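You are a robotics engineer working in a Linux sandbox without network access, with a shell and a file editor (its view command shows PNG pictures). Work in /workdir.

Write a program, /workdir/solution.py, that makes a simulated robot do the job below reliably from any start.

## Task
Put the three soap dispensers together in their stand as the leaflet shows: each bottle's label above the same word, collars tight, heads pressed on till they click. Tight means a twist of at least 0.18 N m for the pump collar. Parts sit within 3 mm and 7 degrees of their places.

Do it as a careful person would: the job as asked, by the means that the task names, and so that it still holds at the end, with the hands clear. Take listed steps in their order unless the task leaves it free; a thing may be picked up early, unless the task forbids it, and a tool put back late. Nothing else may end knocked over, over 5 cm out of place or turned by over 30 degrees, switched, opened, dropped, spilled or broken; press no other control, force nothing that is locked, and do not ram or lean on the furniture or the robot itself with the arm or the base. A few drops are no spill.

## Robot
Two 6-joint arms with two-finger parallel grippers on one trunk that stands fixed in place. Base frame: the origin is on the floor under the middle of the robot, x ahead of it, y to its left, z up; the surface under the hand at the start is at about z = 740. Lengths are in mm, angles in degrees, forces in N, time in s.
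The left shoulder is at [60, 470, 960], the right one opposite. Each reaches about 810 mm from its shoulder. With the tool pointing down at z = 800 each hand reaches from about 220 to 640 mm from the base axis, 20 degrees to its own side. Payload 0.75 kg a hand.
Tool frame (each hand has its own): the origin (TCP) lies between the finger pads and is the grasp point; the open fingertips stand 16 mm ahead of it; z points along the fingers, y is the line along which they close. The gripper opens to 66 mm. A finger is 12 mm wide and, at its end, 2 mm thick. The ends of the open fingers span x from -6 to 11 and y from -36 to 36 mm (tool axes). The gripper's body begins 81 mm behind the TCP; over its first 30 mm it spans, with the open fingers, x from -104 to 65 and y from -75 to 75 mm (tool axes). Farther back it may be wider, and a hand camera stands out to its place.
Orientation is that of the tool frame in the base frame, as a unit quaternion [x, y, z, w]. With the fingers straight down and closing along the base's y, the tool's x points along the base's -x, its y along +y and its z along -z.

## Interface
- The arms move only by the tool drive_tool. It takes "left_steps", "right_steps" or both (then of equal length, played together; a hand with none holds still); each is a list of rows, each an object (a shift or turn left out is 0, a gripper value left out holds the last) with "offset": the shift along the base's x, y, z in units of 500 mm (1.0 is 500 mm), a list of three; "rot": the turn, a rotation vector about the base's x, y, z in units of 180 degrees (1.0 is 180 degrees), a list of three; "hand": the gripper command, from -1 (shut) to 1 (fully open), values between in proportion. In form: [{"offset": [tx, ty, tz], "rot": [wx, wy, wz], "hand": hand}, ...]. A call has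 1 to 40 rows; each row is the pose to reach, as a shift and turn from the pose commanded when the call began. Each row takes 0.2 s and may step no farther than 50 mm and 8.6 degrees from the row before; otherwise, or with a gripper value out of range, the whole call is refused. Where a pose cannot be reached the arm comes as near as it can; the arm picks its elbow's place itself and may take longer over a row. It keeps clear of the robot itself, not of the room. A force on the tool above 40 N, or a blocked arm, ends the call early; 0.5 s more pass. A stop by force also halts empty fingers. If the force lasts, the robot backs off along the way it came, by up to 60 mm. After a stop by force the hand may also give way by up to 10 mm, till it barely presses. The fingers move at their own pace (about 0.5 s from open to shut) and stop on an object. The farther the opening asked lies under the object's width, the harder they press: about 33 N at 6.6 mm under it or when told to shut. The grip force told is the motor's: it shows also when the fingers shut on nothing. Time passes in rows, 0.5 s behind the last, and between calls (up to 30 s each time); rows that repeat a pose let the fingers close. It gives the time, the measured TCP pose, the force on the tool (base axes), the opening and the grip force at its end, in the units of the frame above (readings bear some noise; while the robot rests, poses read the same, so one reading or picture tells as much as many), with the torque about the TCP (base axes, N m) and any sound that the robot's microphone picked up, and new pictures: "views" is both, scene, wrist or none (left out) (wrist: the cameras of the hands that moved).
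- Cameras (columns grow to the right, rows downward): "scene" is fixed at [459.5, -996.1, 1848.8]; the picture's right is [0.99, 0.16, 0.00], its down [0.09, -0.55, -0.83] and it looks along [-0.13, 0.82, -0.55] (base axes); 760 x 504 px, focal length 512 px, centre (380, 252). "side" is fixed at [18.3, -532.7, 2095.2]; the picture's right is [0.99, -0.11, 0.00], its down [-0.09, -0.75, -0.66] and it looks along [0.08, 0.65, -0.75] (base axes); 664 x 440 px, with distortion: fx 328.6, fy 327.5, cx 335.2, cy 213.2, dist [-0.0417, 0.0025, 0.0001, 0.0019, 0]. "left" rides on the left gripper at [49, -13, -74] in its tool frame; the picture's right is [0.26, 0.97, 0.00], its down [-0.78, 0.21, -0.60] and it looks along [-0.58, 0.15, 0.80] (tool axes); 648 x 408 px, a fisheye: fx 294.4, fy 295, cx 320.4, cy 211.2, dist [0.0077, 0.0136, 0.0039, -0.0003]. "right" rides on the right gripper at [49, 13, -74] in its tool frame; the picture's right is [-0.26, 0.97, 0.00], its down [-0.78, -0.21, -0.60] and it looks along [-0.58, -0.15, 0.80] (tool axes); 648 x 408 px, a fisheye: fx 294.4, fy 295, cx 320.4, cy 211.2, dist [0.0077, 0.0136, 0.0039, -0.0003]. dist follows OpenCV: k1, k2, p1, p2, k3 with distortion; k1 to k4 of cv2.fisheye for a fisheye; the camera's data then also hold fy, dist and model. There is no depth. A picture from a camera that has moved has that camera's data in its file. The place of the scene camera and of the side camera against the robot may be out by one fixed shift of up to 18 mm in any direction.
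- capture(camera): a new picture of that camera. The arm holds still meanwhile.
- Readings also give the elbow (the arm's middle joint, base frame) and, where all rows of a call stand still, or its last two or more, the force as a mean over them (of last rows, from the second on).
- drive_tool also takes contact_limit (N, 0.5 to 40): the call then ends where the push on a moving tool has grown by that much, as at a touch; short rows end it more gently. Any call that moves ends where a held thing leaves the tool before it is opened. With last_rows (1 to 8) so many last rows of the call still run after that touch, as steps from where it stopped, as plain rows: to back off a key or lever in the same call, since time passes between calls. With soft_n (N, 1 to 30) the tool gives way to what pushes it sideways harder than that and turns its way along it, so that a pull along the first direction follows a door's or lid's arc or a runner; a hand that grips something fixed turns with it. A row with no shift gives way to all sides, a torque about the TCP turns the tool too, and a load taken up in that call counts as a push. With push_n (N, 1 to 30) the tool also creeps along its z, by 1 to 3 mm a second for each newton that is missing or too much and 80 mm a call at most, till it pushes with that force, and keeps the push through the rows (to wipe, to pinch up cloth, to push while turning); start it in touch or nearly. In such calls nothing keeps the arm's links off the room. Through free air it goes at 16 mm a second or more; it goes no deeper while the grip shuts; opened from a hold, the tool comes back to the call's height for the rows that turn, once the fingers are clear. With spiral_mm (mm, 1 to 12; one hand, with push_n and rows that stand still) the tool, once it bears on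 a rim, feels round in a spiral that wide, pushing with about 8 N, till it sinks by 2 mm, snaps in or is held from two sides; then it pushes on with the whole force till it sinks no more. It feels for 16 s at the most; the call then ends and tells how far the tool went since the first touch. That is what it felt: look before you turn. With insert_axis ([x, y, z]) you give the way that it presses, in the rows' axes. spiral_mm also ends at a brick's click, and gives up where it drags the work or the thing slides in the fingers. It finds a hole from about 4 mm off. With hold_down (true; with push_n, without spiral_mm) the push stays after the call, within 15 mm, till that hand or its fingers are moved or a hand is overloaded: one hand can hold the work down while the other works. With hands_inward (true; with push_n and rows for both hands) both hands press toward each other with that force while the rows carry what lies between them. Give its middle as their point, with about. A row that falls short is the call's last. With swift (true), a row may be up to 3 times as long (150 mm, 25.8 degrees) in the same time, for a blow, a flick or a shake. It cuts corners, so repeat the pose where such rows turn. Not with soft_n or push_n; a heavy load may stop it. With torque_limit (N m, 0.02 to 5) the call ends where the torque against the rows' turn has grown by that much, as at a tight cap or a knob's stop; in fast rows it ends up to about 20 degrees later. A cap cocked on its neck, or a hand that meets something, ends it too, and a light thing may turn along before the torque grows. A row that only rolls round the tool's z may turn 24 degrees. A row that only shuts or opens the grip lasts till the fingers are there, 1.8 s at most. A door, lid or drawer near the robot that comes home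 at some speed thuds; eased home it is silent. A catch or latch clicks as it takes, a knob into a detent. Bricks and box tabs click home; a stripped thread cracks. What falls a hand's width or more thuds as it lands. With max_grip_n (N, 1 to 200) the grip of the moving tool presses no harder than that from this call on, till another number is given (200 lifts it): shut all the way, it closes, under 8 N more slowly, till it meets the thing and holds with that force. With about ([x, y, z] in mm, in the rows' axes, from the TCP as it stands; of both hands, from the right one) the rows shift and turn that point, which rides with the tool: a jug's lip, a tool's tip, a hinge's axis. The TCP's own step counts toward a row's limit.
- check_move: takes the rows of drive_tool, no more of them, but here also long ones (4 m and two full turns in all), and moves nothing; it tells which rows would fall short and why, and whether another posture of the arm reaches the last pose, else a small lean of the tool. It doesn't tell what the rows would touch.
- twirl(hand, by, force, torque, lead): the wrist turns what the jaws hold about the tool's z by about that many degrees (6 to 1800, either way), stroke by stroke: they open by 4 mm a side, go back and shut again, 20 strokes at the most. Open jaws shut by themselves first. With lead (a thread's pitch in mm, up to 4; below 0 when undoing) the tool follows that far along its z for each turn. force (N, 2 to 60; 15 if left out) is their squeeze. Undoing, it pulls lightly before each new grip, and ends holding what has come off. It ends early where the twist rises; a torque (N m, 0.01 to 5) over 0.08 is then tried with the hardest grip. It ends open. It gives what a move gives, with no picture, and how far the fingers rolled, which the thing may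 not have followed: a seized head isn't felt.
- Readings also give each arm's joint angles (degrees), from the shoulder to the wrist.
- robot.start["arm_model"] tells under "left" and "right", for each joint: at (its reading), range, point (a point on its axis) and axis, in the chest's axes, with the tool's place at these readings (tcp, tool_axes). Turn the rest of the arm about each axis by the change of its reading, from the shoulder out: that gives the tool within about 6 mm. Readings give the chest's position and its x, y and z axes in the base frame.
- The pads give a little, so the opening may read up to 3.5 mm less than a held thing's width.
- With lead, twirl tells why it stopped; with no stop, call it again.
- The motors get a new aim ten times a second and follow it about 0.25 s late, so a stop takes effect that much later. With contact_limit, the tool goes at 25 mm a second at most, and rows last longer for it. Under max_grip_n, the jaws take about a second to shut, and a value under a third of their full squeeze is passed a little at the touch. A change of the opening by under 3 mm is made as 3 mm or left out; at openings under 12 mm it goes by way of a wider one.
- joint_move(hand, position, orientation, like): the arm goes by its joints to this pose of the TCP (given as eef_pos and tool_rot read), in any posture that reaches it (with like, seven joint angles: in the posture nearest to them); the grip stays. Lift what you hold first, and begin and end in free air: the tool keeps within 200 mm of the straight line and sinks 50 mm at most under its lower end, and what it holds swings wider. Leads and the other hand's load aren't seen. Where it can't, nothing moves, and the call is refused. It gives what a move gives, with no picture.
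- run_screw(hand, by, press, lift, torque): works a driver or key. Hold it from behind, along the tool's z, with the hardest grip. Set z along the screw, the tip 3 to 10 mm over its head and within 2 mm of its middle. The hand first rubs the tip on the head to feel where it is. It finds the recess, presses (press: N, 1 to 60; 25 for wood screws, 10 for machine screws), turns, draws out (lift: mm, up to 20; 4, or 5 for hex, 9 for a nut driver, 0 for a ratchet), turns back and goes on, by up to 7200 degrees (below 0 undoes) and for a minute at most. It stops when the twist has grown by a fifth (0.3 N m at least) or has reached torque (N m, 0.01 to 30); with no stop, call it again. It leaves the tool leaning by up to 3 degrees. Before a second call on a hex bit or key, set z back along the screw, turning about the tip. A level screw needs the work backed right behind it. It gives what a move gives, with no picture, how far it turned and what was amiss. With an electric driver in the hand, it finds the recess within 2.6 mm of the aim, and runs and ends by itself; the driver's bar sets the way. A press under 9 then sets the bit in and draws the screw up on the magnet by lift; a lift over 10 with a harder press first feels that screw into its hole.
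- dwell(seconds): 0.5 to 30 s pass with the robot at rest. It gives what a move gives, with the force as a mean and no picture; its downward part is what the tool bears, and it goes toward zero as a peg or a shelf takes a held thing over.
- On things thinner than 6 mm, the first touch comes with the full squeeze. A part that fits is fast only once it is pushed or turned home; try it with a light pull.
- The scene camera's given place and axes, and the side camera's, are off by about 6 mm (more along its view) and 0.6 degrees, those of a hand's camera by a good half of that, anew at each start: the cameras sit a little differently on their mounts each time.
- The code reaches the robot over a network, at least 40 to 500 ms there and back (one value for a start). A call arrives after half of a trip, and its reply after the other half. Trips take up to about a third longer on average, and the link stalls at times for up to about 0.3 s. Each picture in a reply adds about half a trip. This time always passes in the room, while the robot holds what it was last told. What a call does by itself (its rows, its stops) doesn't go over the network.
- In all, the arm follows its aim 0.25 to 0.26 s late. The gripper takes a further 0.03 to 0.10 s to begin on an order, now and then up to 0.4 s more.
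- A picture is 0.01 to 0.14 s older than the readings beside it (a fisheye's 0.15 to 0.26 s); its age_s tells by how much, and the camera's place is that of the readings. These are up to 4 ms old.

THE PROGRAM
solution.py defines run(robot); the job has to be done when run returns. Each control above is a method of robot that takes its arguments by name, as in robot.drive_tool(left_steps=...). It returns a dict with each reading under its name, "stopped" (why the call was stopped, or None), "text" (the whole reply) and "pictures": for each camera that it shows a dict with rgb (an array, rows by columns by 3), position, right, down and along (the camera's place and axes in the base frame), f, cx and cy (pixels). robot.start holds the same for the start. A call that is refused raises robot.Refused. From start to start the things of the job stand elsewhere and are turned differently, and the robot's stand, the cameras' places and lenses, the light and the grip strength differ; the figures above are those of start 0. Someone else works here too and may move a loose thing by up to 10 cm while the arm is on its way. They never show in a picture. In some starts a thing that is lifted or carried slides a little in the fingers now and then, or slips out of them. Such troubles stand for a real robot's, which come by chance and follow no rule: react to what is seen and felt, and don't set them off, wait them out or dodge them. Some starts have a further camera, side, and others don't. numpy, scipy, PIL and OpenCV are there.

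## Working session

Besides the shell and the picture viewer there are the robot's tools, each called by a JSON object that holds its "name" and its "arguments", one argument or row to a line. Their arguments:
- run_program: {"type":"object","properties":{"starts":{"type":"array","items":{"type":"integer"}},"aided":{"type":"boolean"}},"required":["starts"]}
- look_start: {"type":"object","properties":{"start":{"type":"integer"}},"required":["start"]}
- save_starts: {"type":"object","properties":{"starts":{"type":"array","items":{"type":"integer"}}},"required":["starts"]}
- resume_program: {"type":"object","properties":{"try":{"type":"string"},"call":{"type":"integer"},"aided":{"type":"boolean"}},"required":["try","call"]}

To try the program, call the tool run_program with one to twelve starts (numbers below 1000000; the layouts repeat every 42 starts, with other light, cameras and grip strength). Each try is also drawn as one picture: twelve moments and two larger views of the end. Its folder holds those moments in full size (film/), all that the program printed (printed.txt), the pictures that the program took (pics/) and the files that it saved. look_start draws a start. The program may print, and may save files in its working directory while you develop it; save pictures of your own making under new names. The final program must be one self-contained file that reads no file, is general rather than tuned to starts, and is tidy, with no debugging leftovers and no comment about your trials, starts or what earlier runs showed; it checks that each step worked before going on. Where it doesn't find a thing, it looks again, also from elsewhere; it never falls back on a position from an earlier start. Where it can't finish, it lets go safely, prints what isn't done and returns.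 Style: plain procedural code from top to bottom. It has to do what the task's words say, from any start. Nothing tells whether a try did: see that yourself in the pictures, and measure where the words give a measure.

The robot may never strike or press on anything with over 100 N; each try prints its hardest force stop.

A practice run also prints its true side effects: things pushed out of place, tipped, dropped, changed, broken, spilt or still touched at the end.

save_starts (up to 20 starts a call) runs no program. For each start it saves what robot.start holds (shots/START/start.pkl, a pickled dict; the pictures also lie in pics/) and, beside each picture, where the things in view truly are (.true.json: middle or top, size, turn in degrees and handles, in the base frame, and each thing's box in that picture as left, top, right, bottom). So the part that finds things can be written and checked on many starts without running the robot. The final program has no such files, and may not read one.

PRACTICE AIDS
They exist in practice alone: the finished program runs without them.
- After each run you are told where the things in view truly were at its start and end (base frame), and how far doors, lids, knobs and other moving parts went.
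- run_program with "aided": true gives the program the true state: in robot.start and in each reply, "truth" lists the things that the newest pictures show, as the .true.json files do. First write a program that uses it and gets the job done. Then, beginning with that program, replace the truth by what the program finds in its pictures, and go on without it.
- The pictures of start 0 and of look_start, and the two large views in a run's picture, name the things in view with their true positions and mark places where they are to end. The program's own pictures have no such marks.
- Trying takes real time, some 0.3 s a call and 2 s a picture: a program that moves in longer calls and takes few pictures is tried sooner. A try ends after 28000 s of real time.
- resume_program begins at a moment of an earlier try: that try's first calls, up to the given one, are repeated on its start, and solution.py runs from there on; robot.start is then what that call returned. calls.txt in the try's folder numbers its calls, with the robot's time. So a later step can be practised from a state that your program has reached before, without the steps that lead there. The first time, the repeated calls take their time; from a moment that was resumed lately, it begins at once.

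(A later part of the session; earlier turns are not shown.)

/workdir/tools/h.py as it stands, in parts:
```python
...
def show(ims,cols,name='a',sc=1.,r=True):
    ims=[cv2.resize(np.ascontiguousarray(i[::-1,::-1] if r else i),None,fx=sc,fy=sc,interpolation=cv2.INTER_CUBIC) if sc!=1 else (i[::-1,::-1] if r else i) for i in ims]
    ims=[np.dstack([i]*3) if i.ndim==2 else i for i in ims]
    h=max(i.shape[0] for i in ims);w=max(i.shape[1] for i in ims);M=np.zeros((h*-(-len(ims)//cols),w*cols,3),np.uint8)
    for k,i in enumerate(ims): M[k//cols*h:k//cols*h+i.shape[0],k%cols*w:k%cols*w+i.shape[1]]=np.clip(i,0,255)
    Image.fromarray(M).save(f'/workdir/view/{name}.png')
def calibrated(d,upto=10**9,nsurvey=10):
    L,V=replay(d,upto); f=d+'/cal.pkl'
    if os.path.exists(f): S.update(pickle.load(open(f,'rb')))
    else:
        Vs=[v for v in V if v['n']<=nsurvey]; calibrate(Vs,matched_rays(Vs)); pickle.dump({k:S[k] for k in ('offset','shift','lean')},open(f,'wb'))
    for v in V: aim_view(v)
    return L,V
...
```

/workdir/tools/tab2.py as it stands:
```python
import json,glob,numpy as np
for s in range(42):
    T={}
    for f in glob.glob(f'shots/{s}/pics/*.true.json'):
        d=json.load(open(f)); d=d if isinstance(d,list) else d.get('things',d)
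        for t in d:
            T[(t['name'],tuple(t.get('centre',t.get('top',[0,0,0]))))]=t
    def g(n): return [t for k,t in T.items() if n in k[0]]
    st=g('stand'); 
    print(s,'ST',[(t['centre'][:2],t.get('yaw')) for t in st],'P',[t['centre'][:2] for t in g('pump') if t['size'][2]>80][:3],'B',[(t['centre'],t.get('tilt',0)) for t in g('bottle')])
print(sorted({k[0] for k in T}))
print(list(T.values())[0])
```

```bash
cd /workdir; cat src/c_camera.py src/d_shapes.py
```

```text
# ---------------------------------------------------------------- hand cameras and their calibration

# Corners of a finger (x, depth behind the pad, z in tool axes): at the tip, halfway up, at the knuckle, at the rail.
FINGER = np.array([[[-.83, -.12, 16], [8.45, 1.78, 16], [8.5, 0, 16], [-1, 2, 16]],
                   [[-17.57, 4.59, -30], [17.73, 21.69, -30], [20, 0, -30], [-12, 20, -30]],
                   [[-22, 5, -51], [32.5, 22, -51], [32, 3, -51], [-15, 22, -51]],
                   [[-12, 5, -62], [37, 22, -62], [36, 4, -62], [-12, 24, -62]],
                   [[-10, 5, -81], [28, 40, -81], [28, 5, -81], [-10, 40, -81]]])


def to_pixels(view, rays):
    """Fisheye projection of points in the camera's axes."""
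    radius = np.hypot(rays[..., 0], rays[..., 1]) + 1e-9
    angle = np.arctan2(radius, rays[..., 2])
    k, a2 = view['dist'], angle * angle
    scale = angle * (1 + a2 * (k[0] + a2 * (k[1] + a2 * (k[2] + a2 * k[3])))) / radius
    return rays[..., :2] * scale[..., None] * view['focal'] + view['centre']


def to_rays(view, pixels):
    xy = (pixels - view['centre']) / view['focal']
    bent = norm(xy) + 1e-9
    angle, k = bent, view['dist']
    for _ in range(6):
        a2 = angle * angle
        angle = bent / (1 + a2 * (k[0] + a2 * (k[1] + a2 * (k[2] + a2 * k[3]))))
    return np.concatenate([xy * (np.sin(angle) / bent)[..., None], np.cos(angle)[..., None]], -1)


def project(view, points):
    return to_pixels(view, (points - view['eye']) @ view['axes'])


def aim_view(view):
    """Where the camera truly stood, by the present calibration."""
    hand = view['hand']
    p, R = view['tool'] = forward(hand, view['q'] + S['offset'][hand])
    place, axes = S['mount'][hand]
    view['eye'] = p + R @ (place + S['shift'][hand])
    view['axes'] = R @ rot(S['lean'][hand]) @ axes
    view.pop('clear', None)


def keep_view(hand, picture):
    axes = Rotation.from_matrix(np.array([picture['right'], picture['down'], picture['along']]).T).as_matrix()
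    p, R = forward(hand, S['q'][hand])
    if hand not in S['mount']:
        S['mount'][hand] = R.T @ (picture['position'] - p), R.T @ axes
    q = inverse(hand, p, axes @ S['mount'][hand][1].T)
    view = {'hand': hand, 'rgb': np.ascontiguousarray(picture['rgb'], np.uint8), 'gap': opening(hand),
            'q': S['q'][hand] if q is None else q, 'dist': picture['dist'],
            'focal': np.array([picture['f'], picture['fy']]), 'centre': np.array([picture['cx'], picture['cy']])}
    aim_view(view)
    S['view'][hand] = view


def on_tool(view, points):
    return points @ view['tool'][1].T + view['tool'][0]


def clear_mask(view, margin):
    """1 where neither a finger nor the lens's rim is in the way."""
    hidden = np.zeros(view['rgb'].shape[:2], np.uint8)
    for side in (1, -1):
        corners = (FINGER + [0, view['gap'] / 2, 0]) * [1, side, 1]
        for low, high in zip(corners, corners[1:]):
            rings = np.linspace(low, high, 4)
            for pair in zip(rings, rings[1:]):
                pixels = project(view, on_tool(view, np.vstack(pair))).round().astype(np.int32)
                cv2.fillConvexPoly(hidden, cv2.convexHull(pixels), 1)
    rows, columns = np.indices(hidden.shape)
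    hidden[np.hypot(columns - view['centre'][0], rows - view['centre'][1]) > 318] = 1
    return 1 - cv2.dilate(hidden, np.ones((2 * margin + 1, 2 * margin + 1), np.uint8))


def sample(image, pixels):
    """The picture between its pixels, at a table of places."""
    pixels = pixels.astype(np.float32)
    return cv2.remap(image, pixels[..., 0], pixels[..., 1], cv2.INTER_LINEAR, borderMode=cv2.BORDER_REPLICATE)


def finger_misses(view, grey, span):
    """How far the fingers' outlines lie from where they are expected, and how the mount changes that."""
    lines = np.linspace(FINGER[0, :2], FINGER[1, :2], 15)[1:13].transpose(1, 0, 2) + [0, view['gap'] / 2, 0]
    points = on_tool(view, np.array([lines, lines * [1, -1, 1]]))
    pixels = project(view, points)
    normal = unit(np.gradient(pixels, axis=2))[..., ::-1] * [1, -1]
    normal *= np.sign(((pixels - pixels[:, ::-1]) * normal).sum((2, 3), keepdims=True))
    points, pixels, normal = points.reshape(-1, 3), pixels.reshape(-1, 2), normal.reshape(-1, 2)
    steps = np.arange(-span, span + .1, .25)
    slope = ndimage.gaussian_filter1d(sample(grey, pixels[:, None] + steps[:, None] * normal[:, None]), 4, order=1)
    changes = [-np.broadcast_to(axis, points.shape) for axis in view['tool'][1].T]
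    changes += [np.radians(np.cross(points - view['eye'], axis)) for axis in view['tool'][1].T]
    effect = np.array([((project(view, points + .1 * change) - pixels) * normal).sum(1) * 10 for change in changes])
    seen = slope.max(1) > 1.5
    return -steps[slope.argmax(1)][seen], effect.T[seen]


def matched_rays(views):
    """Rays to features that two pictures share."""
    sift = cv2.SIFT_create(nfeatures=1200, contrastThreshold=.015, enable_precise_upscale=True)
    rays, marks, found = [], [], []
    for view in views:
        keys, mark = sift.detectAndCompute(cv2.cvtColor(view['rgb'], cv2.COLOR_RGB2GRAY), 255 * clear_mask(view, 7))
        rays.append(to_rays(view, np.array([key.pt for key in keys]).reshape(-1, 2)))
        marks.append(np.sqrt(mark / mark.sum(1, keepdims=True)) if len(keys) > 10 else None)
    for i in range(len(views)):
        for j in range(i):
            if marks[i] is None or marks[j] is None:
                continue
            likeness = marks[i] @ marks[j].T
            own, best = np.arange(len(likeness)), likeness.argmax(1)
            first, mutual = likeness[own, best], likeness.argmax(0)[best] == own
            likeness[own, best] = 0
            good = mutual & (1 - first < .55 * (1 - likeness.max(1)))
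            if good.sum() >= 10:
                found.append((np.full(good.sum(), i), np.full(good.sum(), j), rays[i][good], rays[j][best[good]]))
    return [np.concatenate(column) for column in zip(*found)]


def calibrate(views, matches):
    """Joint offsets and camera mounts that make the shared rays meet."""
    first, second, rays_a, rays_b = matches
    prior = np.tile([1., .6, .6, 3.5, 2.5, 2.5, 3.5, 3.5, 3.5, .4, .4, .4], 2) ** -2.
    own = {hand: [view for view in views if view['hand'] == hand] for hand in HANDS}
    greys = {hand: np.mean([view['rgb'].mean(2, np.float32) for view in own[hand]], 0) for hand in HANDS}
    x = np.zeros(24)
    for width in (30, 20, 15, 10, 6, 4, 3, 2, 1.5, 1.2, 1, 1, .8, .7, .7, .7, None):
        for k, hand in enumerate(HANDS):
            S['offset'][hand], S['shift'][hand], S['lean'][hand] = np.split(x[12 * k:12 * k + 12], [6, 9])
        effect = np.zeros((len(views), 6, 24))
        for view, J in zip(views, effect):
            aim_view(view)
            hand, k = view['hand'], 12 * HANDS.index(view['hand'])
            J[:, k:k + 6] = jacobian(hand, view['q'] + S['offset'][hand], view['eye'])
            J[:3, k + 6:k + 9] = J[3:, k + 9:k + 12] = view['tool'][1]
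        eyes, axes = np.array([v['eye'] for v in views]), np.array([v['axes'] for v in views])
        a, b = np.einsum('nij,nj->ni', axes[first], rays_a), np.einsum('nij,nj->ni', axes[second], rays_b)
        base, normal = eyes[second] - eyes[first], np.cross(a, b)
        scale = 294 / np.sqrt(norm(np.cross(base, a)) ** 2 + norm(np.cross(base, b)) ** 2 + 400)
        miss = (normal * base).sum(1) * scale
        if width is None:
            return np.mean(abs(miss) < 1)
        turn_a, turn_b = np.radians(np.cross(a, np.cross(b, base))), np.radians(np.cross(b, np.cross(base, a)))
        G = (np.einsum('nk,nkm->nm', np.hstack([-normal, turn_a]), effect[first]) +
             np.einsum('nk,nkm->nm', np.hstack([normal, turn_b]), effect[second])) * scale[:, None]
        weight = .25 / (1 + (miss / width) ** 2) ** 2
        H, g = G.T @ (G * weight[:, None]) + np.diag(prior), G.T @ (weight * miss) + prior * x
        for k, hand in enumerate(HANDS if width < 2.5 else ()):
            miss, G = finger_misses(own[hand][0], greys[hand], 5 * width ** 2 + 2)
            weight, mount = 6 / (1 + (miss / width ** 3) ** 2), slice(12 * k + 6, 12 * k + 12)
            H[mount, mount] += G.T @ (G * weight[:, None])
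            g[mount] += G.T @ (weight * miss)
        x = x - np.linalg.solve(H, g)


# ---------------------------------------------------------------- shapes, and fitting their outlines to pictures

# A shape has rounds (radius, from z, to z) and bores about its z axis, blocks and pockets (middle, half sizes,
# corner radius). Its x axis is the way of the spout, the label or the stand's words.
PITCH = 90
SHAPES = {
    'seal': {'rounds': [(8, 0, 6), (12, 6, 9)], 'bores': [(6, 0, 9)]},
    'collar': {'rounds': [(17, 0, 18)], 'bores': [(6.3, 15.5, 18), (14, 0, 15.5)]},
    'spring': {'rounds': [(8.5, 0, 16)], 'bores': [(6.9, 0, 16)]},
    'head': {'rounds': [(10.5, 0, 12), (13, 12, 19), (11, 19, 21)], 'blocks': [((24, 0, 16), (12, 4, 3.5), 1)]},
    'pump': {'rounds': [(2, -75, -25), (5.5, -25, 0), (11.5, 0, 2), (5.7, 2, 19), (3.7, 19, 29)]},
    'bottle': {'rounds': [(13, 88, 107)], 'bores': [(8.7, 60, 107)], 'blocks': [((0, 0, 44.5), (25, 25, 44.5), 4)]},
    'stand': {'blocks': [((0, 0, 17), (40, 135, 17), 1)],
              'pockets': [((0, k * PITCH, 20), (26, 26, 14), 0) for k in (-1, 0, 1)]},
}


def box_distance(excess):
    return norm(np.maximum(excess, 0)) + np.minimum(excess.max(-1), 0)


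def distance(shape, points):
    """Signed distance of points, given in the shape's own axes."""
    radius, z = norm(points[..., :2]), points[..., 2]

    def to_round(r, low, high, extra=0):
        return box_distance(np.stack([radius - r, abs(z - (low + high) / 2) - (high - low) / 2 - extra], -1))
    solid = np.min([to_round(*part) for part in shape.get('rounds', ())] +
                   [box_distance(abs(points - middle) - half + corner) - corner
                    for middle, half, corner in shape.get('blocks', ())], 0)
    for bore in shape.get('bores', ()):
        solid = np.maximum(solid, -to_round(*bore, .6))
    for middle, half, _ in shape.get('pockets', ()):
        solid = np.maximum(solid, -box_distance(abs(points - middle) - half - [0, 0, .6]))
    return solid


def in_thing(thing, points):
    return (points - thing['p']) @ thing['R']


def on_thing(thing, points):
    return np.asarray(points, float) @ thing['R'].T + thing['p']


def outline(shape, eye, spacing):
    """Points and tangents of the edges that face an eye, all in the shape's own axes."""
    points, tangents = [], []

    def add_line(a, b):
        count = int(norm(b - a) / spacing + .6)
        points.append(a + np.outer((np.arange(count) + .5) / max(count, 1), b - a))
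        tangents.append(np.tile(unit(b - a), (count, 1)))
    rounds, bores = shape.get('rounds', []), shape.get('bores', [])
    for r, low, high in rounds + bores:
        angle = np.linspace(0, 2 * np.pi, int(2 * np.pi * r / spacing) + 4, endpoint=False)
        ring = np.stack([np.cos(angle), np.sin(angle), 0 * angle], 1)
        for z, out in ((low, -1), (high, 1)):
            rim = r * ring + z * UP
            if (r, low, high) in rounds:
                edge = distance(shape, rim + .8 * (ring + out * UP)) > .9
            else:
                edge = (distance(shape, rim + .5 * (ring + out * UP)) > -.2) & (abs(distance(shape, rim)) < .2)
            points.append(rim[edge])
            tangents.append(np.cross(UP, ring)[edge])
        if (r, low, high) in rounds and norm(eye[:2]) > r:
            for side in (1, -1):
                foot = rot_z(heading(eye) + side * np.degrees(np.arccos(r / norm(eye[:2]))))[:, 0] * r
                add_line(foot + low * UP, foot + high * UP)
    for middle, half, corner in shape.get('blocks', []) + shape.get('pockets', []):
        for along, u, v in (np.roll(np.eye(3), k, 0) for k in range(3)):
            for a, b in ((u, v), (u, -v), (-u, v), (-u, -v)):
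                core = middle + (a + b) * (np.array(half) - corner)
                facing = [(eye - core) @ face > corner for face in (a, b)]
                normal = unit(a + b)
                if facing[0] != facing[1]:
                    normal = unit(np.cross(along, eye - core))
                    normal *= np.sign(normal @ (a + b))
                if corner < 2 and (corner or (a + b)[2] > 0) or facing[0] != facing[1] and corner:
                    reach = along * (np.array(half) - corner)
                    add_line(core + corner * normal - reach, core + corner * normal + reach)
    points, tangents = np.vstack(points), np.vstack(tangents)
    toward = unit(eye - points)[:, None] * np.r_[0, .7:20:1.3, np.geomspace(21, 120, 14)][:, None]
    seen = distance(shape, points[:, None] + toward).min(1) > -.25
    return points[seen], tangents[seen]


def seen_outline(thing, view, covers=()):
    """A thing's edges in a picture: points, pixels and the edges' directions there (as doubled angles)."""
    eye = in_thing(thing, view['eye'])
    points, tangents = outline(thing['shape'], eye, thing.get('spacing', 1.5) * max(1, norm(eye) / 200))
    points, tangents = on_thing(thing, points), tangents @ thing['R'].T
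    pixels = project(view, points)
    way = unit(project(view, points + .1 * tangents) - pixels)
    seen = is_clear(view, pixels)
    for cover in covers:
        sight = np.linspace(points + 2 * unit(view['eye'] - points), view['eye'], 50)
        seen &= distance(cover['shape'], in_thing(cover, sight)).min(0) > 1.5
    doubled = np.stack([way[:, 1] ** 2 - way[:, 0] ** 2, -2 * way[:, 0] * way[:, 1]], 1)
    return points[seen], pixels[seen], doubled[seen]


def is_clear(view, pixels):
    if 'clear' not in view:
        view['clear'] = clear_mask(view, 3)
        view['clear'][[0, 1, 2, -3, -2, -1]] = view['clear'][:, [0, -1]] = 0
    height, width = view['clear'].shape
    return view['clear'][np.clip(pixels[..., 1], 0, height - 1).astype(int),
                         np.clip(pixels[..., 0], 0, width - 1).astype(int)] > 0


def edge_strength(view, pixels, doubled, blur):
    """0 to 1: how plainly the picture has an edge of the right direction at each pixel."""
    size, flat = view['rgb'].shape[1::-1], pixels.reshape(-1, 2)
    low = np.clip(flat.min(0) - 3 * blur - 3, 0, np.subtract(size, 8)).astype(int)
    high = np.clip(flat.max(0) + 3 * blur + 4, low + 8, size).astype(int)
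    patch = cv2.GaussianBlur(view['rgb'][low[1]:high[1], low[0]:high[0]].astype(np.float32), (0, 0), blur)
    gx, gy = cv2.Sobel(patch, -1, 1, 0, scale=1 / 8), cv2.Sobel(patch, -1, 0, 1, scale=1 / 8)
    gain = (blur ** 2 + .6) / (cv2.blur(patch.mean(2), (15, 15)) + 30) ** 2
    field = np.dstack([(gx * gx - gy * gy).sum(2) * gain, 2 * (gx * gy).sum(2) * gain]).astype(np.float32)
    strength = np.sqrt(np.maximum((sample(field, pixels - low) * doubled).sum(-1), 0))
    return strength / (strength + .08)


def fit(thing, views, spread, covers=(), rounds=7):
    """Shift and turn a thing, within about the spread (mm and degrees), till its outline lies on the pictures' edges.

    Returns a copy with the mean strength of those edges as its score."""
    thing, spread = dict(thing), np.array(spread, float)
    random, cover, moved = np.random.default_rng(0), np.diag(spread ** 2), np.zeros(6)
    for step in range(rounds + 1):
        if step in (0, 2, 4):
            edges = [(view, *seen_outline(thing, view, covers)) for view in views]
            edges = [(view, in_thing(thing, points), doubled) for view, points, _, doubled in edges if len(points) > 5]
        if not edges:
            return dict(thing, score=0., count=0)
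        tries = random.multivariate_normal(np.zeros(6), cover, 1 if step == rounds else 240 if step else 700)
        tries[0] = 0
        total, count = 0, 0
        pivot = on_thing(thing, thing.get('pivot', np.zeros(3)))
        for view, local, doubled in edges:
            points = on_thing(thing, local)
            pixels = project(view, points)
            changes = [np.broadcast_to(axis, points.shape) for axis in np.eye(3)]
            changes += [np.radians(np.cross(axis, points - pivot)) for axis in np.eye(3)]
            effect = np.array([project(view, points + change) - pixels for change in changes])
            shifts = (tries @ effect.reshape(6, -1)).reshape(len(tries), -1, 2)
            blur = np.clip(.3 * shifts.std(0).mean(), .7, 3.5)
            total = total + edge_strength(view, pixels + shifts, doubled, blur).sum(1)
            count += len(points)
        if step == rounds:
            return dict(thing, score=float(total[0] / count), count=count)
        merit = total / count - .004 * (((moved + tries) / (spread + 1e-6)) ** 2).sum(1)
        best = tries[np.argsort(-merit)[:14]]
        change = best[:4].mean(0) if step else best[0]
        cover = .8 * (best - change).T @ (best - change) / len(best) + .1 * cover
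        moved += change
        thing['R'] = rot(change[3:]) @ thing['R']
        thing['p'] = pivot + change[:3] + rot(change[3:]) @ (thing['p'] - pivot)
```

```bash
cd /workdir; cat tools/h.py tools/load.py tools/devlog.py tools/build.sh exp/common.py exp/e1.py
```

```text
import sys,pickle,json,time,os,glob
os.environ['OPENBLAS_NUM_THREADS']='1'
for _f in sorted(glob.glob('/workdir/src/*.py')): exec(compile(open(_f).read(),_f,'exec'))
exec(open('/workdir/tools/load.py').read())
np.set_printoptions(precision=2,suppress=True,linewidth=200)
def reset():
    S.clear(); S.update({k:{} for k in ('q','mount','view')})
    for k,n in (('offset',6),('slack',6),('shift',3),('lean',3)): S[k]={h:np.zeros(n) for h in HANDS}
def replay(d,upto=10**9,frm=0):
    reset(); V=[]; L=load(d)
    for l in L:
        if l[1]=='note' or l[0]>upto: continue
        o=l[3]
        if 'left_eef_pos' not in o: continue
        for c,p in o['pictures'].items():
            if c in HANDS: p['rgb']=rgb(p)
        take(o)
        for h in HANDS:
            if h in o['pictures']: v=S['view'][h]; v['n']=l[0]; v['file']=o['pictures'][h]['file']; V.append(v)
    return L,V
def truths(L):
    T={}
    for l in L:
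        if l[1]!='note':
            for t in l[3].get('truth') or []: T.setdefault((t['name'],tuple(t['centre'])),t)
    return list(T.values())
def show(ims,cols,name='a',sc=1.,r=True):
    ims=[cv2.resize(np.ascontiguousarray(i[::-1,::-1] if r else i),None,fx=sc,fy=sc,interpolation=cv2.INTER_CUBIC) if sc!=1 else (i[::-1,::-1] if r else i) for i in ims]
    ims=[np.dstack([i]*3) if i.ndim==2 else i for i in ims]
    h=max(i.shape[0] for i in ims);w=max(i.shape[1] for i in ims);M=np.zeros((h*-(-len(ims)//cols),w*cols,3),np.uint8)
    for k,i in enumerate(ims): M[k//cols*h:k//cols*h+i.shape[0],k%cols*w:k%cols*w+i.shape[1]]=np.clip(i,0,255)
    Image.fromarray(M).save(f'/workdir/view/{name}.png')
def calibrated(d,upto=10**9,nsurvey=10):
    L,V=replay(d,upto); f=d+'/cal.pkl'
    if os.path.exists(f): S.update(pickle.load(open(f,'rb')))
    else:
        Vs=[v for v in V if v['n']<=nsurvey]; calibrate(Vs,matched_rays(Vs)); pickle.dump({k:S[k] for k in ('offset','shift','lean')},open(f,'wb'))
    for v in V: aim_view(v)
    return L,V
def rectify(v,c,half,px,up=UP):
    """virtual pinhole looking at c, with world-up up; half-width in mm at c"""
    w=unit(c-v['eye']); r=unit(np.cross(w,up)) if abs(w@up)<.97 else unit(np.cross(w,v['axes'][:,1])); dn=np.cross(w,r); s=np.linspace(-half,half,px)
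    return cv2.remap(v['rgb'],*project(v,c+s[None,:,None]*r+s[:,None,None]*dn).astype(np.float32).transpose(2,0,1),cv2.INTER_CUBIC)
KIND={'seal':'seal','collar':'collar','spring':'spring','head':'head','soap':'pump','bottle':'bottle','stand':'stand'}
def from_truth(t):
    k=[v for n,v in KIND.items() if n in t['name']][0]; p=np.array(t['centre'],float); p[2]=t['foot_top_z'][0] if k!='pump' else t['foot_top_z'][1]-29
    yaw=(t['yaw'] or 0)+(-90 if k in('stand','bottle','head') else 0)
    return dict(kind=k,shape=SHAPES[k],p=p,R=rot_z(yaw),spacing={'stand':5,'bottle':2.5}.get(k,1.5))
def overlay(v,things,c,half,px,covers=()):
    im=rectify(v,c,half,px); w=unit(c-v['eye']); r=unit(np.cross(w,UP)) if abs(w@UP)<.97 else unit(np.cross(w,v['axes'][:,1])); dn=np.cross(w,r)
    for t in things:
        P=seen_outline(t,v,covers)[0]-v['eye']; P=P/(P@w)[:,None]*norm(c-v['eye']); uv=(np.stack([P@r,P@dn],1)/half+1)/2*(px-1)
        for u in uv.round().astype(int):
            if 0<=u[0]<px and 0<=u[1]<px: im[u[1],u[0]]=(0,255,255)
    return im
import pickle,glob,json,numpy as np
from PIL import Image
def load(d):
    L=[];f=open(d+'/log.pkl','rb')
    while True:
        try: L.append(pickle.load(f))
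        except (EOFError,pickle.UnpicklingError): break
    files={c:sorted(glob.glob(f'{d}/pics/*_{c}.png'),key=lambda s:int(s.split('/')[-1].split('_')[0])) for c in ('left','right','scene','side')}
    for l in L:
        if l[1]!='note':
            for c,p in l[3]['pictures'].items():
                if files[c]: p['file']=files[c].pop(0)
    return L
def rgb(p): return np.array(Image.open(p['file']).convert('RGB'))
import pickle as _pk, time as _tm
np.set_printoptions(precision=2,suppress=True,linewidth=200)
class Logged:
    def __init__(s,robot):
        s.r=robot; s.Refused=robot.Refused; s.start=robot.start; s.f=open('log.pkl','wb'); s.n=0; s.truth=robot.start.get('truth'); s.put('start',{},robot.start); s.last=robot.start
    def put(s,name,kw,o):
        d={k:v for k,v in o.items() if k not in('pictures',)}
        d['pictures']={c:{k:v for k,v in p.items() if k!='rgb'} for c,p in o.get('pictures',{}).items()}
        _pk.dump((s.n,name,kw,d,_tm.time(),_tm.process_time()),s.f); s.f.flush()
    def note(s,tag,data):
        _pk.dump((s.n,'note',tag,data,_tm.time(),_tm.process_time()),s.f); s.f.flush()
    def __getattr__(s,name):
        def f(**kw):
            o=getattr(s.r,name)(**kw); s.n+=1; s.put(name,kw,o)
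            if 'truth' in o: s.truth=o['truth']
            s.last=o
            return o
        return f
#!/bin/bash
# usage: build.sh expfile
cd /workdir; cat src/*.py tools/devlog.py exp/common.py "$@" > solution.py; python -m py_compile solution.py && wc -l solution.py
SURVEY=[((330,230,1000,-10,-5),(330,-160,1000,10,-5)),
((320,430,1000,0,-5),(320,0,1000,0,-5)),
((340,620,1000,15,0),(430,-50,990,85,5)),
((520,660,990,-60,0),(480,-150,990,5,10)),
((500,520,990,85,-5),(480,-250,990,80,0)),
((500,420,990,0,0),(470,-350,990,20,0)),
((490,300,990,80,0),(330,-400,1000,0,-5)),
((480,200,990,-15,10),(450,-280,990,-75,0)),
((430,130,990,-85,0),(380,-330,960,30,25)),
((330,60,1000,-10,0),(400,-330,960,-20,20))]
def begin(robot):
    robot=Logged(robot)
    S.update({k:{} for k in ('q','mount','view')}); S['robot']=robot
    for k,n in (('offset',6),('slack',6),('shift',3),('lean',3)): S[k]={h:np.zeros(n) for h in HANDS}
    take(robot.start); V=list(S['view'].values()); T={}
    for pr in SURVEY:
        swing({h:joints_for(h,np.array(v[:3],float),tool_frame(*v[3:]),np.zeros(3)) for h,v in zip(HANDS,pr)},views='wrist'); V+=S['view'].values()
        for t in robot.truth or []: T[t['name'],tuple(t['centre'])]=t
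    calibrate(V,matched_rays(V)); S['T']=list(T.values())
    robot.note('cal',{k:S[k] for k in ('offset','shift','lean','mount')})
    return robot
def body(gap):
    P=[np.linspace(a,b,4).reshape(-1,3) for a,b in zip(FINGER,FINGER[1:])]; P=np.vstack(P)+[0,gap/2,0]; P=np.vstack([P,P*[1,-1,1]])
    def box(x,y,z): return np.stack(np.meshgrid(*[np.linspace(a,b,int((b-a)/20)+2) for a,b in (x,y,z)]),-1).reshape(-1,3)
    return np.vstack([P,box((-28,32),(-75,75),(-111,-81)),box((-104,-50),(-25,25),(-125,-81)),box((32,65),(-30,30),(-100,-70)),box((-40,40),(-40,40),(-230,-111))])
def clear(p,R,gap,skip=(),point=TIP):
    P=(body(gap)-point)@R.T+p; d=[(P[:,2]-752).min()+8]
    x0=min(t['centre'][0] for t in S['T'] if 'soap' in t['name'])+115
    d.append(((x0-P[:,0])*.866+(P[:,2]-740)*.5).min())
    for t in S['T']:
        if any(t is k for k in skip): continue
        c=np.array(t['centre']); half=np.array(t['size'])/2; yaw=t['yaw'] or 0
        if 'soap' in t['name']: half=np.array([45,55,52.]); yaw=0
        if t.get('tilt'): half=np.full(3,max(half)); half[2]=t['foot_top_z'][1]-c[2]
        q=abs((P-c)@rot_z(yaw))-half; d.append((norm(np.maximum(q,0))+np.minimum(q.max(1),0)).min())
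    return min(d)
def up(h,z=930):
    p=place_of(h)
    if p[2]<z-3: slide(h,np.r_[p[:2],z],pose(h)[1],speed=35)
def park(h):
    up(h); swing({h:joints_for(h,np.array([280,-SIDE[h]*450,1000.]),tool_frame(0))})
def over(h,p,R,point=TIP,**kw):
    up(h); z=max(p[2],930+(R@(point-TIP))[2]); swing({h:joints_for(h,np.r_[p[:2],z],R,point)},**({} if z>p[2]+2 else kw))
    if z>p[2]+2: slide(h,p,R,point,speed=30,**kw)
def okay(h,p,R,point=TIP): return joints_for(h,p,R,point,3) is not None and joints_for(h,np.r_[p[:2],max(p[2],930+(R@(point-TIP))[2])],R,point,3) is not None
def run(robot):
    robot=begin(robot); T=S['T']; park('right'); park('left')
    k=int(abs(robot.start['left_eef_pos'][0])*10+abs(robot.start['right_eef_pos'][2])*10)%2
    print('kind',k)
    if k==0:
        for name in ('seal','collar','spring','head','soap','bottle'):
            best=None
            for t in T:
                if name not in t['name'] or t.get('tilt'): continue
                c=np.array(t['centre'],float); c[2]=t['foot_top_z'][1]-5
                for h in HANDS:
                    got=[]
                    for tilt,a in ((0,(35,0,45)),(20,(0,0,45)),(45,(0,0,45)),(45,(0,0,45)),(60,(-8,0,42))):
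                        for yaw in np.random.RandomState(len(got)).permutation(np.arange(-180,180,15)):
                            R=tool_frame(yaw,tilt)
                            if okay(h,c,R,np.array(a)) and clear(c,R,66,(),np.array(a))>14: got.append((R,np.array(a))); break
                    if best is None or len(got)>len(best[0]): best=got,h,c,t
            got,h,c,t=best
            for R,a in got: over(h,c,R,a,views='wrist'); robot.note('shot',t)
            park(h)
        return
    h='left'
    free=[np.array([x,y,752.]) for x in (380,420,460,500) for y in range(100,340,20)]
    R=tool_frame(-20); p=max([p for p in free if okay(h,p,R)],key=lambda p:min(norm((p-t['centre'])[:2])-t['size'][0]/2 for t in T))
    set_gap(h,0)
    for i in range(3):
        over(h,p+[0,0,90],R); robot.note('aim',p+[0,0,90])
        for tgt in ([12,-9,60],[10,-7,35],[10,-7,20]):
            slide(h,p+tgt,R); e0=place_of(h)-p-tgt; n=robot.n; settle(h,p+tgt,R); print(e0,robot.n-n,place_of(h)-p-tgt)
    q=S['q'][h].copy(); c=q.copy(); J=jacobian(h,q,place_of(h)); dq=np.linalg.solve(J,[0,0,-3,0,0,0]); robot.note('touch',0)
    for i in range(17):
        drive({h:[S['q'][h]*0+c+dq*(i+1)]} if 0 else {h:[S['q'][h]]},bearing=True) if 0 else None
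        o=take(robot.drive_tool(left_steps=[dict(offset=[0,0,-3/500])]*2)); print(i,place_of(h)-p,o['left_ft_force'],o['left_wrist_torque'],S['q'][h]-q,o['stopped'])
        if o['stopped']: break
    take(robot.drive_tool(left_steps=[dict(offset=[0,0,k*20/500]) for k in (1,2,3,4)])); S['slack'][h]*=0; up(h); set_gap(h,66)
    st=[t for t in T if 'stand' in t['name']][0]; c=np.array(st['centre'],float); best=None
    for hh in HANDS:
        for sg in (1,-1):
            for yaw in (90,-90):
                for tilt in (0,10,20):
                    g=c+rot_z(st['yaw'])@[42.5*sg,0,-4]; R=tool_frame(st['yaw']+yaw,tilt)
                    if okay(hh,g,R) and clear(g,R,52,[st])>5 and (best is None or tilt<best[0]): best=tilt,hh,g,R
    if best is None: print('no grasp'); return
    _,h,g,R=best; park(OTHER[h]); set_gap(h,52); over(h,g+[0,0,50],R); slide(h,g,R,views='wrist'); o=set_gap(h,0); print('grip',opening(h),o[h+'_grip_force'])
    slide(h,g+[0,0,60],R,views='both'); print('lift',place_of(h)-g,opening(h),take(robot.dwell(seconds=1))[h+'_ft_force'],[t for t in robot.truth if 'stand' in t['name']])
    best=None
    for dx in range(-200,61,10):
        for dy in range(-100,101,10):
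            cc=c+[dx,dy,0]; d=min((np.abs((np.array(t['centre'])-cc)@rot_z(st['yaw']))[:2]-[135,40]).max()-(50 if 'soap' in t['name'] else t['size'][0]*.6) for t in T if t is not st)
            if np.hypot(dx,dy)>65 and 310<cc[0]<c[0]+30 and okay(h,g+[dx,dy,0],R) and (best is None or d>best[0]): best=d,np.array([dx,dy,0.])
    print('to',best); d=best[1] if best[0]>0 else np.zeros(3)
    slide(h,g+d+[0,0,60],R); slide(h,g+d-[0,0,2],R,speed=12); set_gap(h,52); up(h); park(h)
```

```bash
cd /workdir; ls start0 start0/pics runs/009_start57 | head -40; python tools/tab2.py | cut -c1-260 | head -48
```

```text
runs/009_start57:
cal.pkl
calls.txt
film
film.png
log.pkl
pics
printed.txt
solution.py

start0:
pics

start0/pics:
000_left.json
000_left.png
000_right.json
000_right.png
000_scene.json
000_scene.png
000_side.json
000_side.png
0 ST [([570.0, 168.0], -107.0)] P [[543.0, -43.0], [542.0, -98.0], [542.0, -153.0]] B [([611.0, 353.0, 805.0], 0), ([601.0, 712.0, 765.0], 90), ([432.0, 260.0, 805.0], 0)]
1 ST [([466.0, 189.0], -101.0)] P [[549.0, -55.0], [549.0, -110.0], [549.0, -165.0]] B [([587.0, 471.0, 805.0], 0), ([608.0, 681.0, 765.0], 90), ([374.0, 397.0, 805.0], 0)]
2 ST [([520.0, 138.0], -91.0)] P [[556.0, -97.0], [555.0, -152.0], [554.0, -207.0]] B [([566.0, 468.0, 805.0], 0), ([476.0, 319.0, 805.0], 0), ([365.0, 310.0, 805.0], 0)]
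3 ST [([504.0, -15.0], -90.0)] P [[545.0, -250.0], [546.0, -305.0], [546.0, -360.0]] B [([545.0, 306.0, 805.0], 0), ([608.0, 391.0, 805.0], 0), ([448.0, 291.0, 805.0], 0)]
4 ST [([506.0, 247.0], 86.0)] P [[552.0, -25.0], [551.0, -80.0], [550.0, -135.0]] B [([381.0, 564.0, 805.0], 0), ([508.0, 526.0, 805.0], 0), ([324.0, 329.0, 805.0], 0)]
5 ST [([463.0, -73.0], -91.0)] P [[499.0, -308.0], [499.0, -363.0], [498.0, -418.0]] B [([563.0, 33.0, 805.0], 0), ([464.0, 458.0, 765.0], 90), ([363.0, 97.0, 805.0], 0)]
6 ST [([477.0, -34.0], -92.0)] P [[509.0, -270.0], [507.0, -325.0], [505.0, -380.0]] B [([561.0, 265.0, 805.0], 0), ([380.0, 384.0, 805.0], 0), ([299.0, 42.0, 805.0], 0)]
7 ST [([512.0, 159.0], -91.0)] P [[547.0, -77.0], [546.0, -132.0], [545.0, -187.0]] B [([333.0, 337.0, 805.0], 0), ([543.0, 588.0, 805.0], 0), ([375.0, 505.0, 805.0], 0)]
8 ST [([595.0, 260.0], 97.0)] P [[548.0, -58.0], [548.0, -113.0], [548.0, -168.0]] B [([352.0, 490.0, 805.0], 0), ([530.0, 517.0, 805.0], 0), ([428.0, 495.0, 805.0], 0)]
9 ST [([510.0, 112.0], -90.0)] P [[548.0, -124.0], [547.0, -179.0], [547.0, -234.0]] B [([588.0, 437.0, 805.0], 0), ([571.0, 544.0, 805.0], 0), ([613.0, 255.0, 805.0], 0)]
10 ST [([511.0, 99.0], 0.0)] P [[568.0, -47.0], [569.0, -102.0], [569.0, -157.0]] B [([331.0, 509.0, 805.0], 0), ([573.0, 495.0, 805.0], 0), ([571.0, 590.0, 805.0], 0)]
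11 ST [([445.0, 70.0], 73.0)] P [[505.0, -159.0], [504.0, -213.0], [502.0, -268.0]] B [([557.0, 452.0, 805.0], 0), ([466.0, 513.0, 805.0], 0), ([436.0, 410.0, 805.0], 0)]
12 ST [([519.0, 221.0], -92.0)] P [[549.0, -15.0], [547.0, -70.0], [545.0, -125.0]] B [([361.0, 483.0, 805.0], 0), ([415.0, 621.0, 805.0], 0), ([522.0, 466.0, 805.0], 0)]
13 ST [([529.0, 39.0], 94.0)] P [[547.0, -158.0], [548.0, -213.0], [548.0, -268.0]] B [([353.0, 162.0, 805.0], 0), ([472.0, 602.0, 765.0], 90), ([619.0, 120.0, 805.0], 0)]
14 ST [([516.0, 4.0], -91.0)] P [[554.0, -231.0], [553.0, -286.0], [553.0, -341.0]] B [([494.0, 191.0, 805.0], 0), ([473.0, 401.0, 805.0], 0), ([322.0, 128.0, 805.0], 0)]
15 ST [([612.0, 137.0], -89.0)] P [[566.0, -58.0], [566.0, -113.0], [566.0, -168.0]] B [([466.0, 616.0, 805.0], 0), ([490.0, 318.0, 805.0], 0), ([351.0, 432.0, 805.0], 0)]
16 ST [([523.0, 95.0], -89.0)] P [[568.0, -139.0], [569.0, -194.0], [571.0, -249.0]] B [([442.0, 358.0, 805.0], 0), ([447.0, 494.0, 805.0], 0), ([332.0, 358.0, 805.0], 0)]
17 ST [([522.0, -23.0], 95.0)] P [[507.0, -278.0], [508.0, -333.0], [509.0, -388.0]] B [([396.0, 343.0, 805.0], 0), ([612.0, 186.0, 794.0], 45), ([374.0, -134.0, 805.0], 0)]
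18 ST [([520.0, 178.0], -91.0)] P [[557.0, -58.0], [556.0, -113.0], [555.0, -168.0]] B [([400.0, 534.0, 805.0], 0), ([356.0, 441.0, 805.0], 0), ([407.0, 239.0, 805.0], 0)]
19 ST [([515.0, -20.0], -90.0)] P [[555.0, -255.0], [555.0, -310.0], [555.0, -365.0]] B [([417.0, 370.0, 805.0], 0), ([558.0, 286.0, 805.0], 0), ([610.0, 0.0, 805.0], 0)]
20 ST [([521.0, 22.0], -88.0)] P [[568.0, -212.0], [569.0, -267.0], [571.0, -322.0]] B [([620.0, 410.0, 805.0], 0), ([482.0, 394.0, 805.0], 0), ([318.0, 258.0, 805.0], 0)]
21 ST [([585.0, 99.0], 102.0)] P [[560.0, -197.0], [560.0, -252.0], [559.0, -307.0]] B [([579.0, 330.0, 805.0], 0), ([408.0, 456.0, 805.0], 0), ([559.0, 557.0, 765.0], 90)]
22 ST [([565.0, 214.0], -89.0)] P [[610.0, -20.0], [611.0, -75.0], [613.0, -130.0]] B [([672.0, 395.0, 805.0], 0), ([461.0, 601.0, 805.0], 0), ([446.0, 272.0, 805.0], 0)]
23 ST [([517.0, -17.0], -91.0)] P [[554.0, -253.0], [553.0, -308.0], [553.0, -363.0]] B [([387.0, 299.0, 805.0], 0), ([442.0, 396.0, 805.0], 0), ([619.0, 340.0, 805.0], 0)]
24 ST [([476.0, 330.0], -84.0)] P [[543.0, 27.0], [543.0, -28.0], [543.0, -83.0]] B [([612.0, 441.0, 805.0], 0), ([583.0, 660.0, 805.0], 0), ([318.0, 533.0, 805.0], 0)]
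25 ST [([517.0, 63.0], -92.0)] P [[550.0, -173.0], [548.0, -228.0], [547.0, -283.0]] B [([507.0, 361.0, 805.0], 0), ([391.0, 303.0, 805.0], 0), ([618.0, 87.0, 805.0], 0)]
26 ST [([518.0, -13.0], -89.0)] P [[561.0, -247.0], [562.0, -302.0], [563.0, -357.0]] B [([462.0, 397.0, 805.0], 0), ([619.0, 268.0, 805.0], 0), ([500.0, 185.0, 805.0], 0)]
27 ST [([510.0, 157.0], -90.0)] P [[551.0, -78.0], [551.0, -133.0], [551.0, -188.0]] B [([539.0, 452.0, 805.0], 0), ([512.0, 544.0, 805.0], 0), ([604.0, 325.0, 805.0], 0)]
28 ST [([509.0, 80.0], -89.0)] P [[552.0, -154.0], [553.0, -209.0], [554.0, -264.0]] B [([455.0, 386.0, 805.0], 0), ([479.0, 548.0, 800.0], 15), ([314.0, 79.0, 805.0], 0)]
29 ST [([556.0, 207.0], 115.0)] P [[556.0, -55.0], [556.0, -110.0], [557.0, -165.0]] B [([463.0, 391.0, 805.0], 0), ([522.0, 696.0, 765.0], 90), ([565.0, 513.0, 805.0], 0)]
30 ST [([564.0, 120.0], -92.0)] P [[597.0, -117.0], [596.0, -171.0], [594.0, -226.0]] B [([616.0, 522.0, 805.0], 0), ([374.0, 391.0, 805.0], 0), ([655.0, 196.0, 805.0], 0)]
31 ST [([512.0, -76.0], -179.0)] P [[546.0, -274.0], [545.0, -329.0], [545.0, -384.0]] B [([496.0, 91.0, 805.0], 0), ([618.0, 120.0, 805.0], 0), ([581.0, 363.0, 805.0], 0)]
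32 ST [([417.0, 202.0], 5.0)] P [[561.0, -66.0], [562.0, -121.0], [562.0, -176.0]] B [([618.0, 381.0, 805.0], 0), ([347.0, 436.0, 805.0], 0), ([422.0, 564.0, 805.0], 0)]
33 ST [([558.0, 135.0], -90.0)] P [[598.0, -100.0], [598.0, -155.0], [598.0, -210.0]] B [([419.0, 444.0, 805.0], 0), ([496.0, 574.0, 805.0], 0), ([654.0, 87.0, 805.0], 0)]
34 ST [([516.0, 120.0], -92.0)] P [[548.0, -116.0], [546.0, -171.0], [544.0, -226.0]] B [([586.0, 352.0, 805.0], 0), ([612.0, 242.0, 805.0], 0), ([308.0, 203.0, 805.0], 0)]
35 ST [([521.0, 149.0], -92.0)] P [[552.0, -87.0], [550.0, -142.0], [548.0, -197.0]] B [([616.0, 268.0, 805.0], 0), ([517.0, 665.0, 765.0], 90), ([470.0, 579.0, 805.0], 0)]
36 ST [([509.0, 68.0], -89.0)] P [[554.0, -166.0], [555.0, -221.0], [556.0, -276.0]] B [([664.0, 174.0, 795.0], 42), ([512.0, 354.0, 805.0], 0), ([547.0, 468.0, 805.0], 0)]
37 ST [([514.0, -67.0], -89.0)] P [[557.0, -302.0], [558.0, -357.0], [558.0, -412.0]] B [([604.0, 187.0, 805.0], 0), ([584.0, 351.0, 805.0], 0), ([516.0, 145.0, 805.0], 0)]
38 ST [([515.0, -20.0], -90.0)] P [[555.0, -255.0], [555.0, -310.0], [555.0, -365.0]] B [([626.0, 155.0, 805.0], 0), ([508.0, 416.0, 805.0], 0), ([622.0, -45.0, 805.0], 0)]
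39 ST [([523.0, 208.0], -89.0)] P [[566.0, -26.0], [567.0, -81.0], [568.0, -136.0]] B [([613.0, 511.0, 805.0], 0), ([595.0, 599.0, 805.0], 0), ([307.0, 333.0, 805.0], 0)]
40 ST [([516.0, 85.0], -89.0)] P [[559.0, -150.0], [559.0, -205.0], [560.0, -260.0]] B [([489.0, 276.0, 805.0], 0), ([311.0, 371.0, 805.0], 0), ([615.0, 33.0, 805.0], 0)]
41 ST [([474.0, 91.0], -92.0)] P [[505.0, -145.0], [503.0, -200.0], [501.0, -255.0]] B [([498.0, 601.0, 765.0], 90), ([333.0, 360.0, 805.0], 0), ([293.0, 106.0, 805.0], 0)]
['blue dispenser bottle', 'dispenser stand', 'green dispenser bottle', 'neck seal', 'orange dispenser bottle', 'pump collar', 'pump head', 'pump spring', 'soap pump']
{'name': 'dispenser stand', 'centre': [474.0, 91.0, 769.0], 'size': [270.0, 80.0, 34.0], 'yaw': -92.0, 'tilt': 0, 'foot_top_z': [752.0, 786.0], 'box': [119, 86, 308, 196]}
```

View /workdir/start0/pics/000_scene.png

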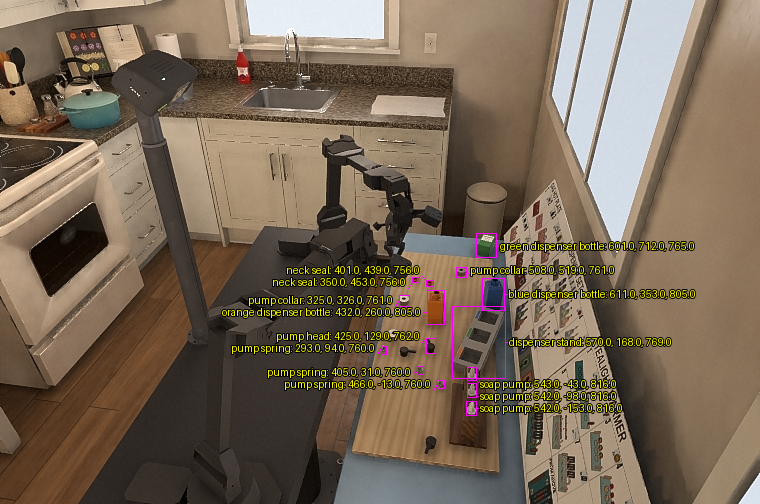

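```bash
cd /workdir; cat > /tmp/a.py <<'E'
exec(open('/workdir/tools/h.py').read())
L,V=calibrated('runs/009_start57')
print(len(V),[ (v['n'],v['hand'][0]) for v in V])
show([v['rgb'] for v in V if v['n'] in (2,4,6)][:6],2)
E
python /tmp/a.py; cat runs/009_start57/calls.txt | head -20; cat runs/009_start44/printed.txt | head -50
```

```text
46 [(0, 'l'), (0, 'r'), (1, 'l'), (1, 'r'), (2, 'l'), (2, 'r'), (3, 'l'), (3, 'r'), (4, 'l'), (4, 'r'), (5, 'l'), (5, 'r'), (6, 'l'), (6, 'r'), (7, 'l'), (7, 'r'), (8, 'l'), (8, 'r'), (9, 'l'), (9, 'r'), (10, 'l'), (10, 'r'), (14, 'l'), (17, 'l'), (20, 'l'), (23, 'l'), (27, 'l'), (30, 'l'), (33, 'l'), (36, 'l'), (40, 'l'), (43, 'l'), (46, 'l'), (49, 'l'), (54, 'l'), (58, 'l'), (61, 'l'), (64, 'l'), (67, 'l'), (72, 'r'), (76, 'r'), (80, 'l'), (83, 'l'), (86, 'l'), (89, 'l'), (92, 'l')]
1 1.9 s drive_tool
2 4.9 s drive_tool
3 10.6 s drive_tool
4 15.8 s drive_tool
5 24.6 s drive_tool
6 30.2 s drive_tool
7 35.2 s drive_tool
8 41.3 s drive_tool
9 48.2 s drive_tool
10 53.1 s drive_tool
11 62.4 s drive_tool
12 67.3 s drive_tool
13 72.3 s drive_tool
14 74.7 s drive_tool
15 77.2 s drive_tool
16 83.7 s drive_tool
17 86.3 s drive_tool
18 88.8 s drive_tool
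19 91.3 s drive_tool
20 94.2 s drive_tool
kind 1
[-1.74  0.54 -0.64] 2 [-0.23 -0.49 -0.54]
[-0.44 -0.51  0.38] 0 [-0.44 -0.51  0.38]
[-1.63 -0.17  0.31] 1 [-0.01  0.33 -0.83]
[-1.1   0.65 -1.25] 2 [-0.07 -0.07 -0.67]
[0.85 0.08 1.88] 5 [ 0.75 -1.94  1.18]
[-0.02 -0.66  0.91] 0 [-0.02 -0.66  0.91]
[-0.01  2.28 -0.67] 3 [ 0.22 -0.48 -0.49]
[-0.01  0.48  0.99] 0 [-0.01  0.48  0.99]
[0.15 1.25 1.31] 3 [-0.25 -0.12 -0.52]
0 [ 9.65 -6.78 18.09] [-5.6, 3.5, 4.2] [0.16, 0.2, -0.05] [ 0.02  0.16  0.05 -0.16 -0.18  0.24] None
1 [12.95 -8.65 17.71] [-4.1, 2.5, 9.2] [0.56, -0.19, 0.19] [ 0.04  0.36 -0.23 -0.19 -0.81  0.99] None
2 [14.39 -9.18 17.65] [-6.9, 3.4, 12.6] [0.66, -0.25, 0.25] [ 0.04  0.33 -0.16 -0.27 -1.33  1.16] None
3 [15.98 -9.82 17.51] [-6.4, 2.6, 17.1] [0.87, -0.45, 0.31] [ 0.02  0.4  -0.25 -0.29 -1.67  1.38] None
4 [ 17.49 -10.2   17.17] [-9.7, 3.7, 20.5] [1.02, -0.68, 0.39] [ 0.03  0.49 -0.32 -0.46 -2.    1.63] None
5 [ 18.68 -10.88  17.43] [-9.6, 4.9, 22.7] [1.17, -0.69, 0.45] [-0.01  0.44 -0.28 -0.33 -2.39  1.6 ] None
6 [ 20.09 -11.46  17.3 ] [-10.5, 3.9, 26.2] [1.22, -0.8, 0.41] [ 0.03  0.5  -0.36 -0.51 -2.7   1.89] None
7 [ 21.42 -12.03  16.74] [-12.4, 5.5, 29.8] [1.4, -0.91, 0.51] [-0.01  0.52 -0.23 -0.44 -3.36  1.91] None
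8 [ 22.89 -12.53  16.72] [-14.8, 6.8, 33.4] [1.59, -1.1, 0.58] [-0.    0.63 -0.42 -0.57 -3.49  2.26] None
9 [ 25.06 -13.35  17.16] [0.5, -0.6, 1.2] [0.33, -0.34, 0.05] [ 0.01  0.6  -0.46 -0.73 -4.    2.61] stopped in row 2 (left hand): the force on the tool passed its limit at 40 N (the readings are from after the stop); the commanded pose is now the measured one
grip 38.3 29.0
lift [-12.76   8.97  13.64] 38.3 [21.1, -13.7, -30.1] [{'name': 'dispenser stand', 'centre': [508.0, 141.0, 780.0], 'size': [270.0, 80.0, 34.0], 'yaw': -91.0, 'tilt': 5, 'foot_top_z': [753.0, 808.0]}]
to (np.float64(23.381674791245565), array([-130., -100.,    0.]))
```

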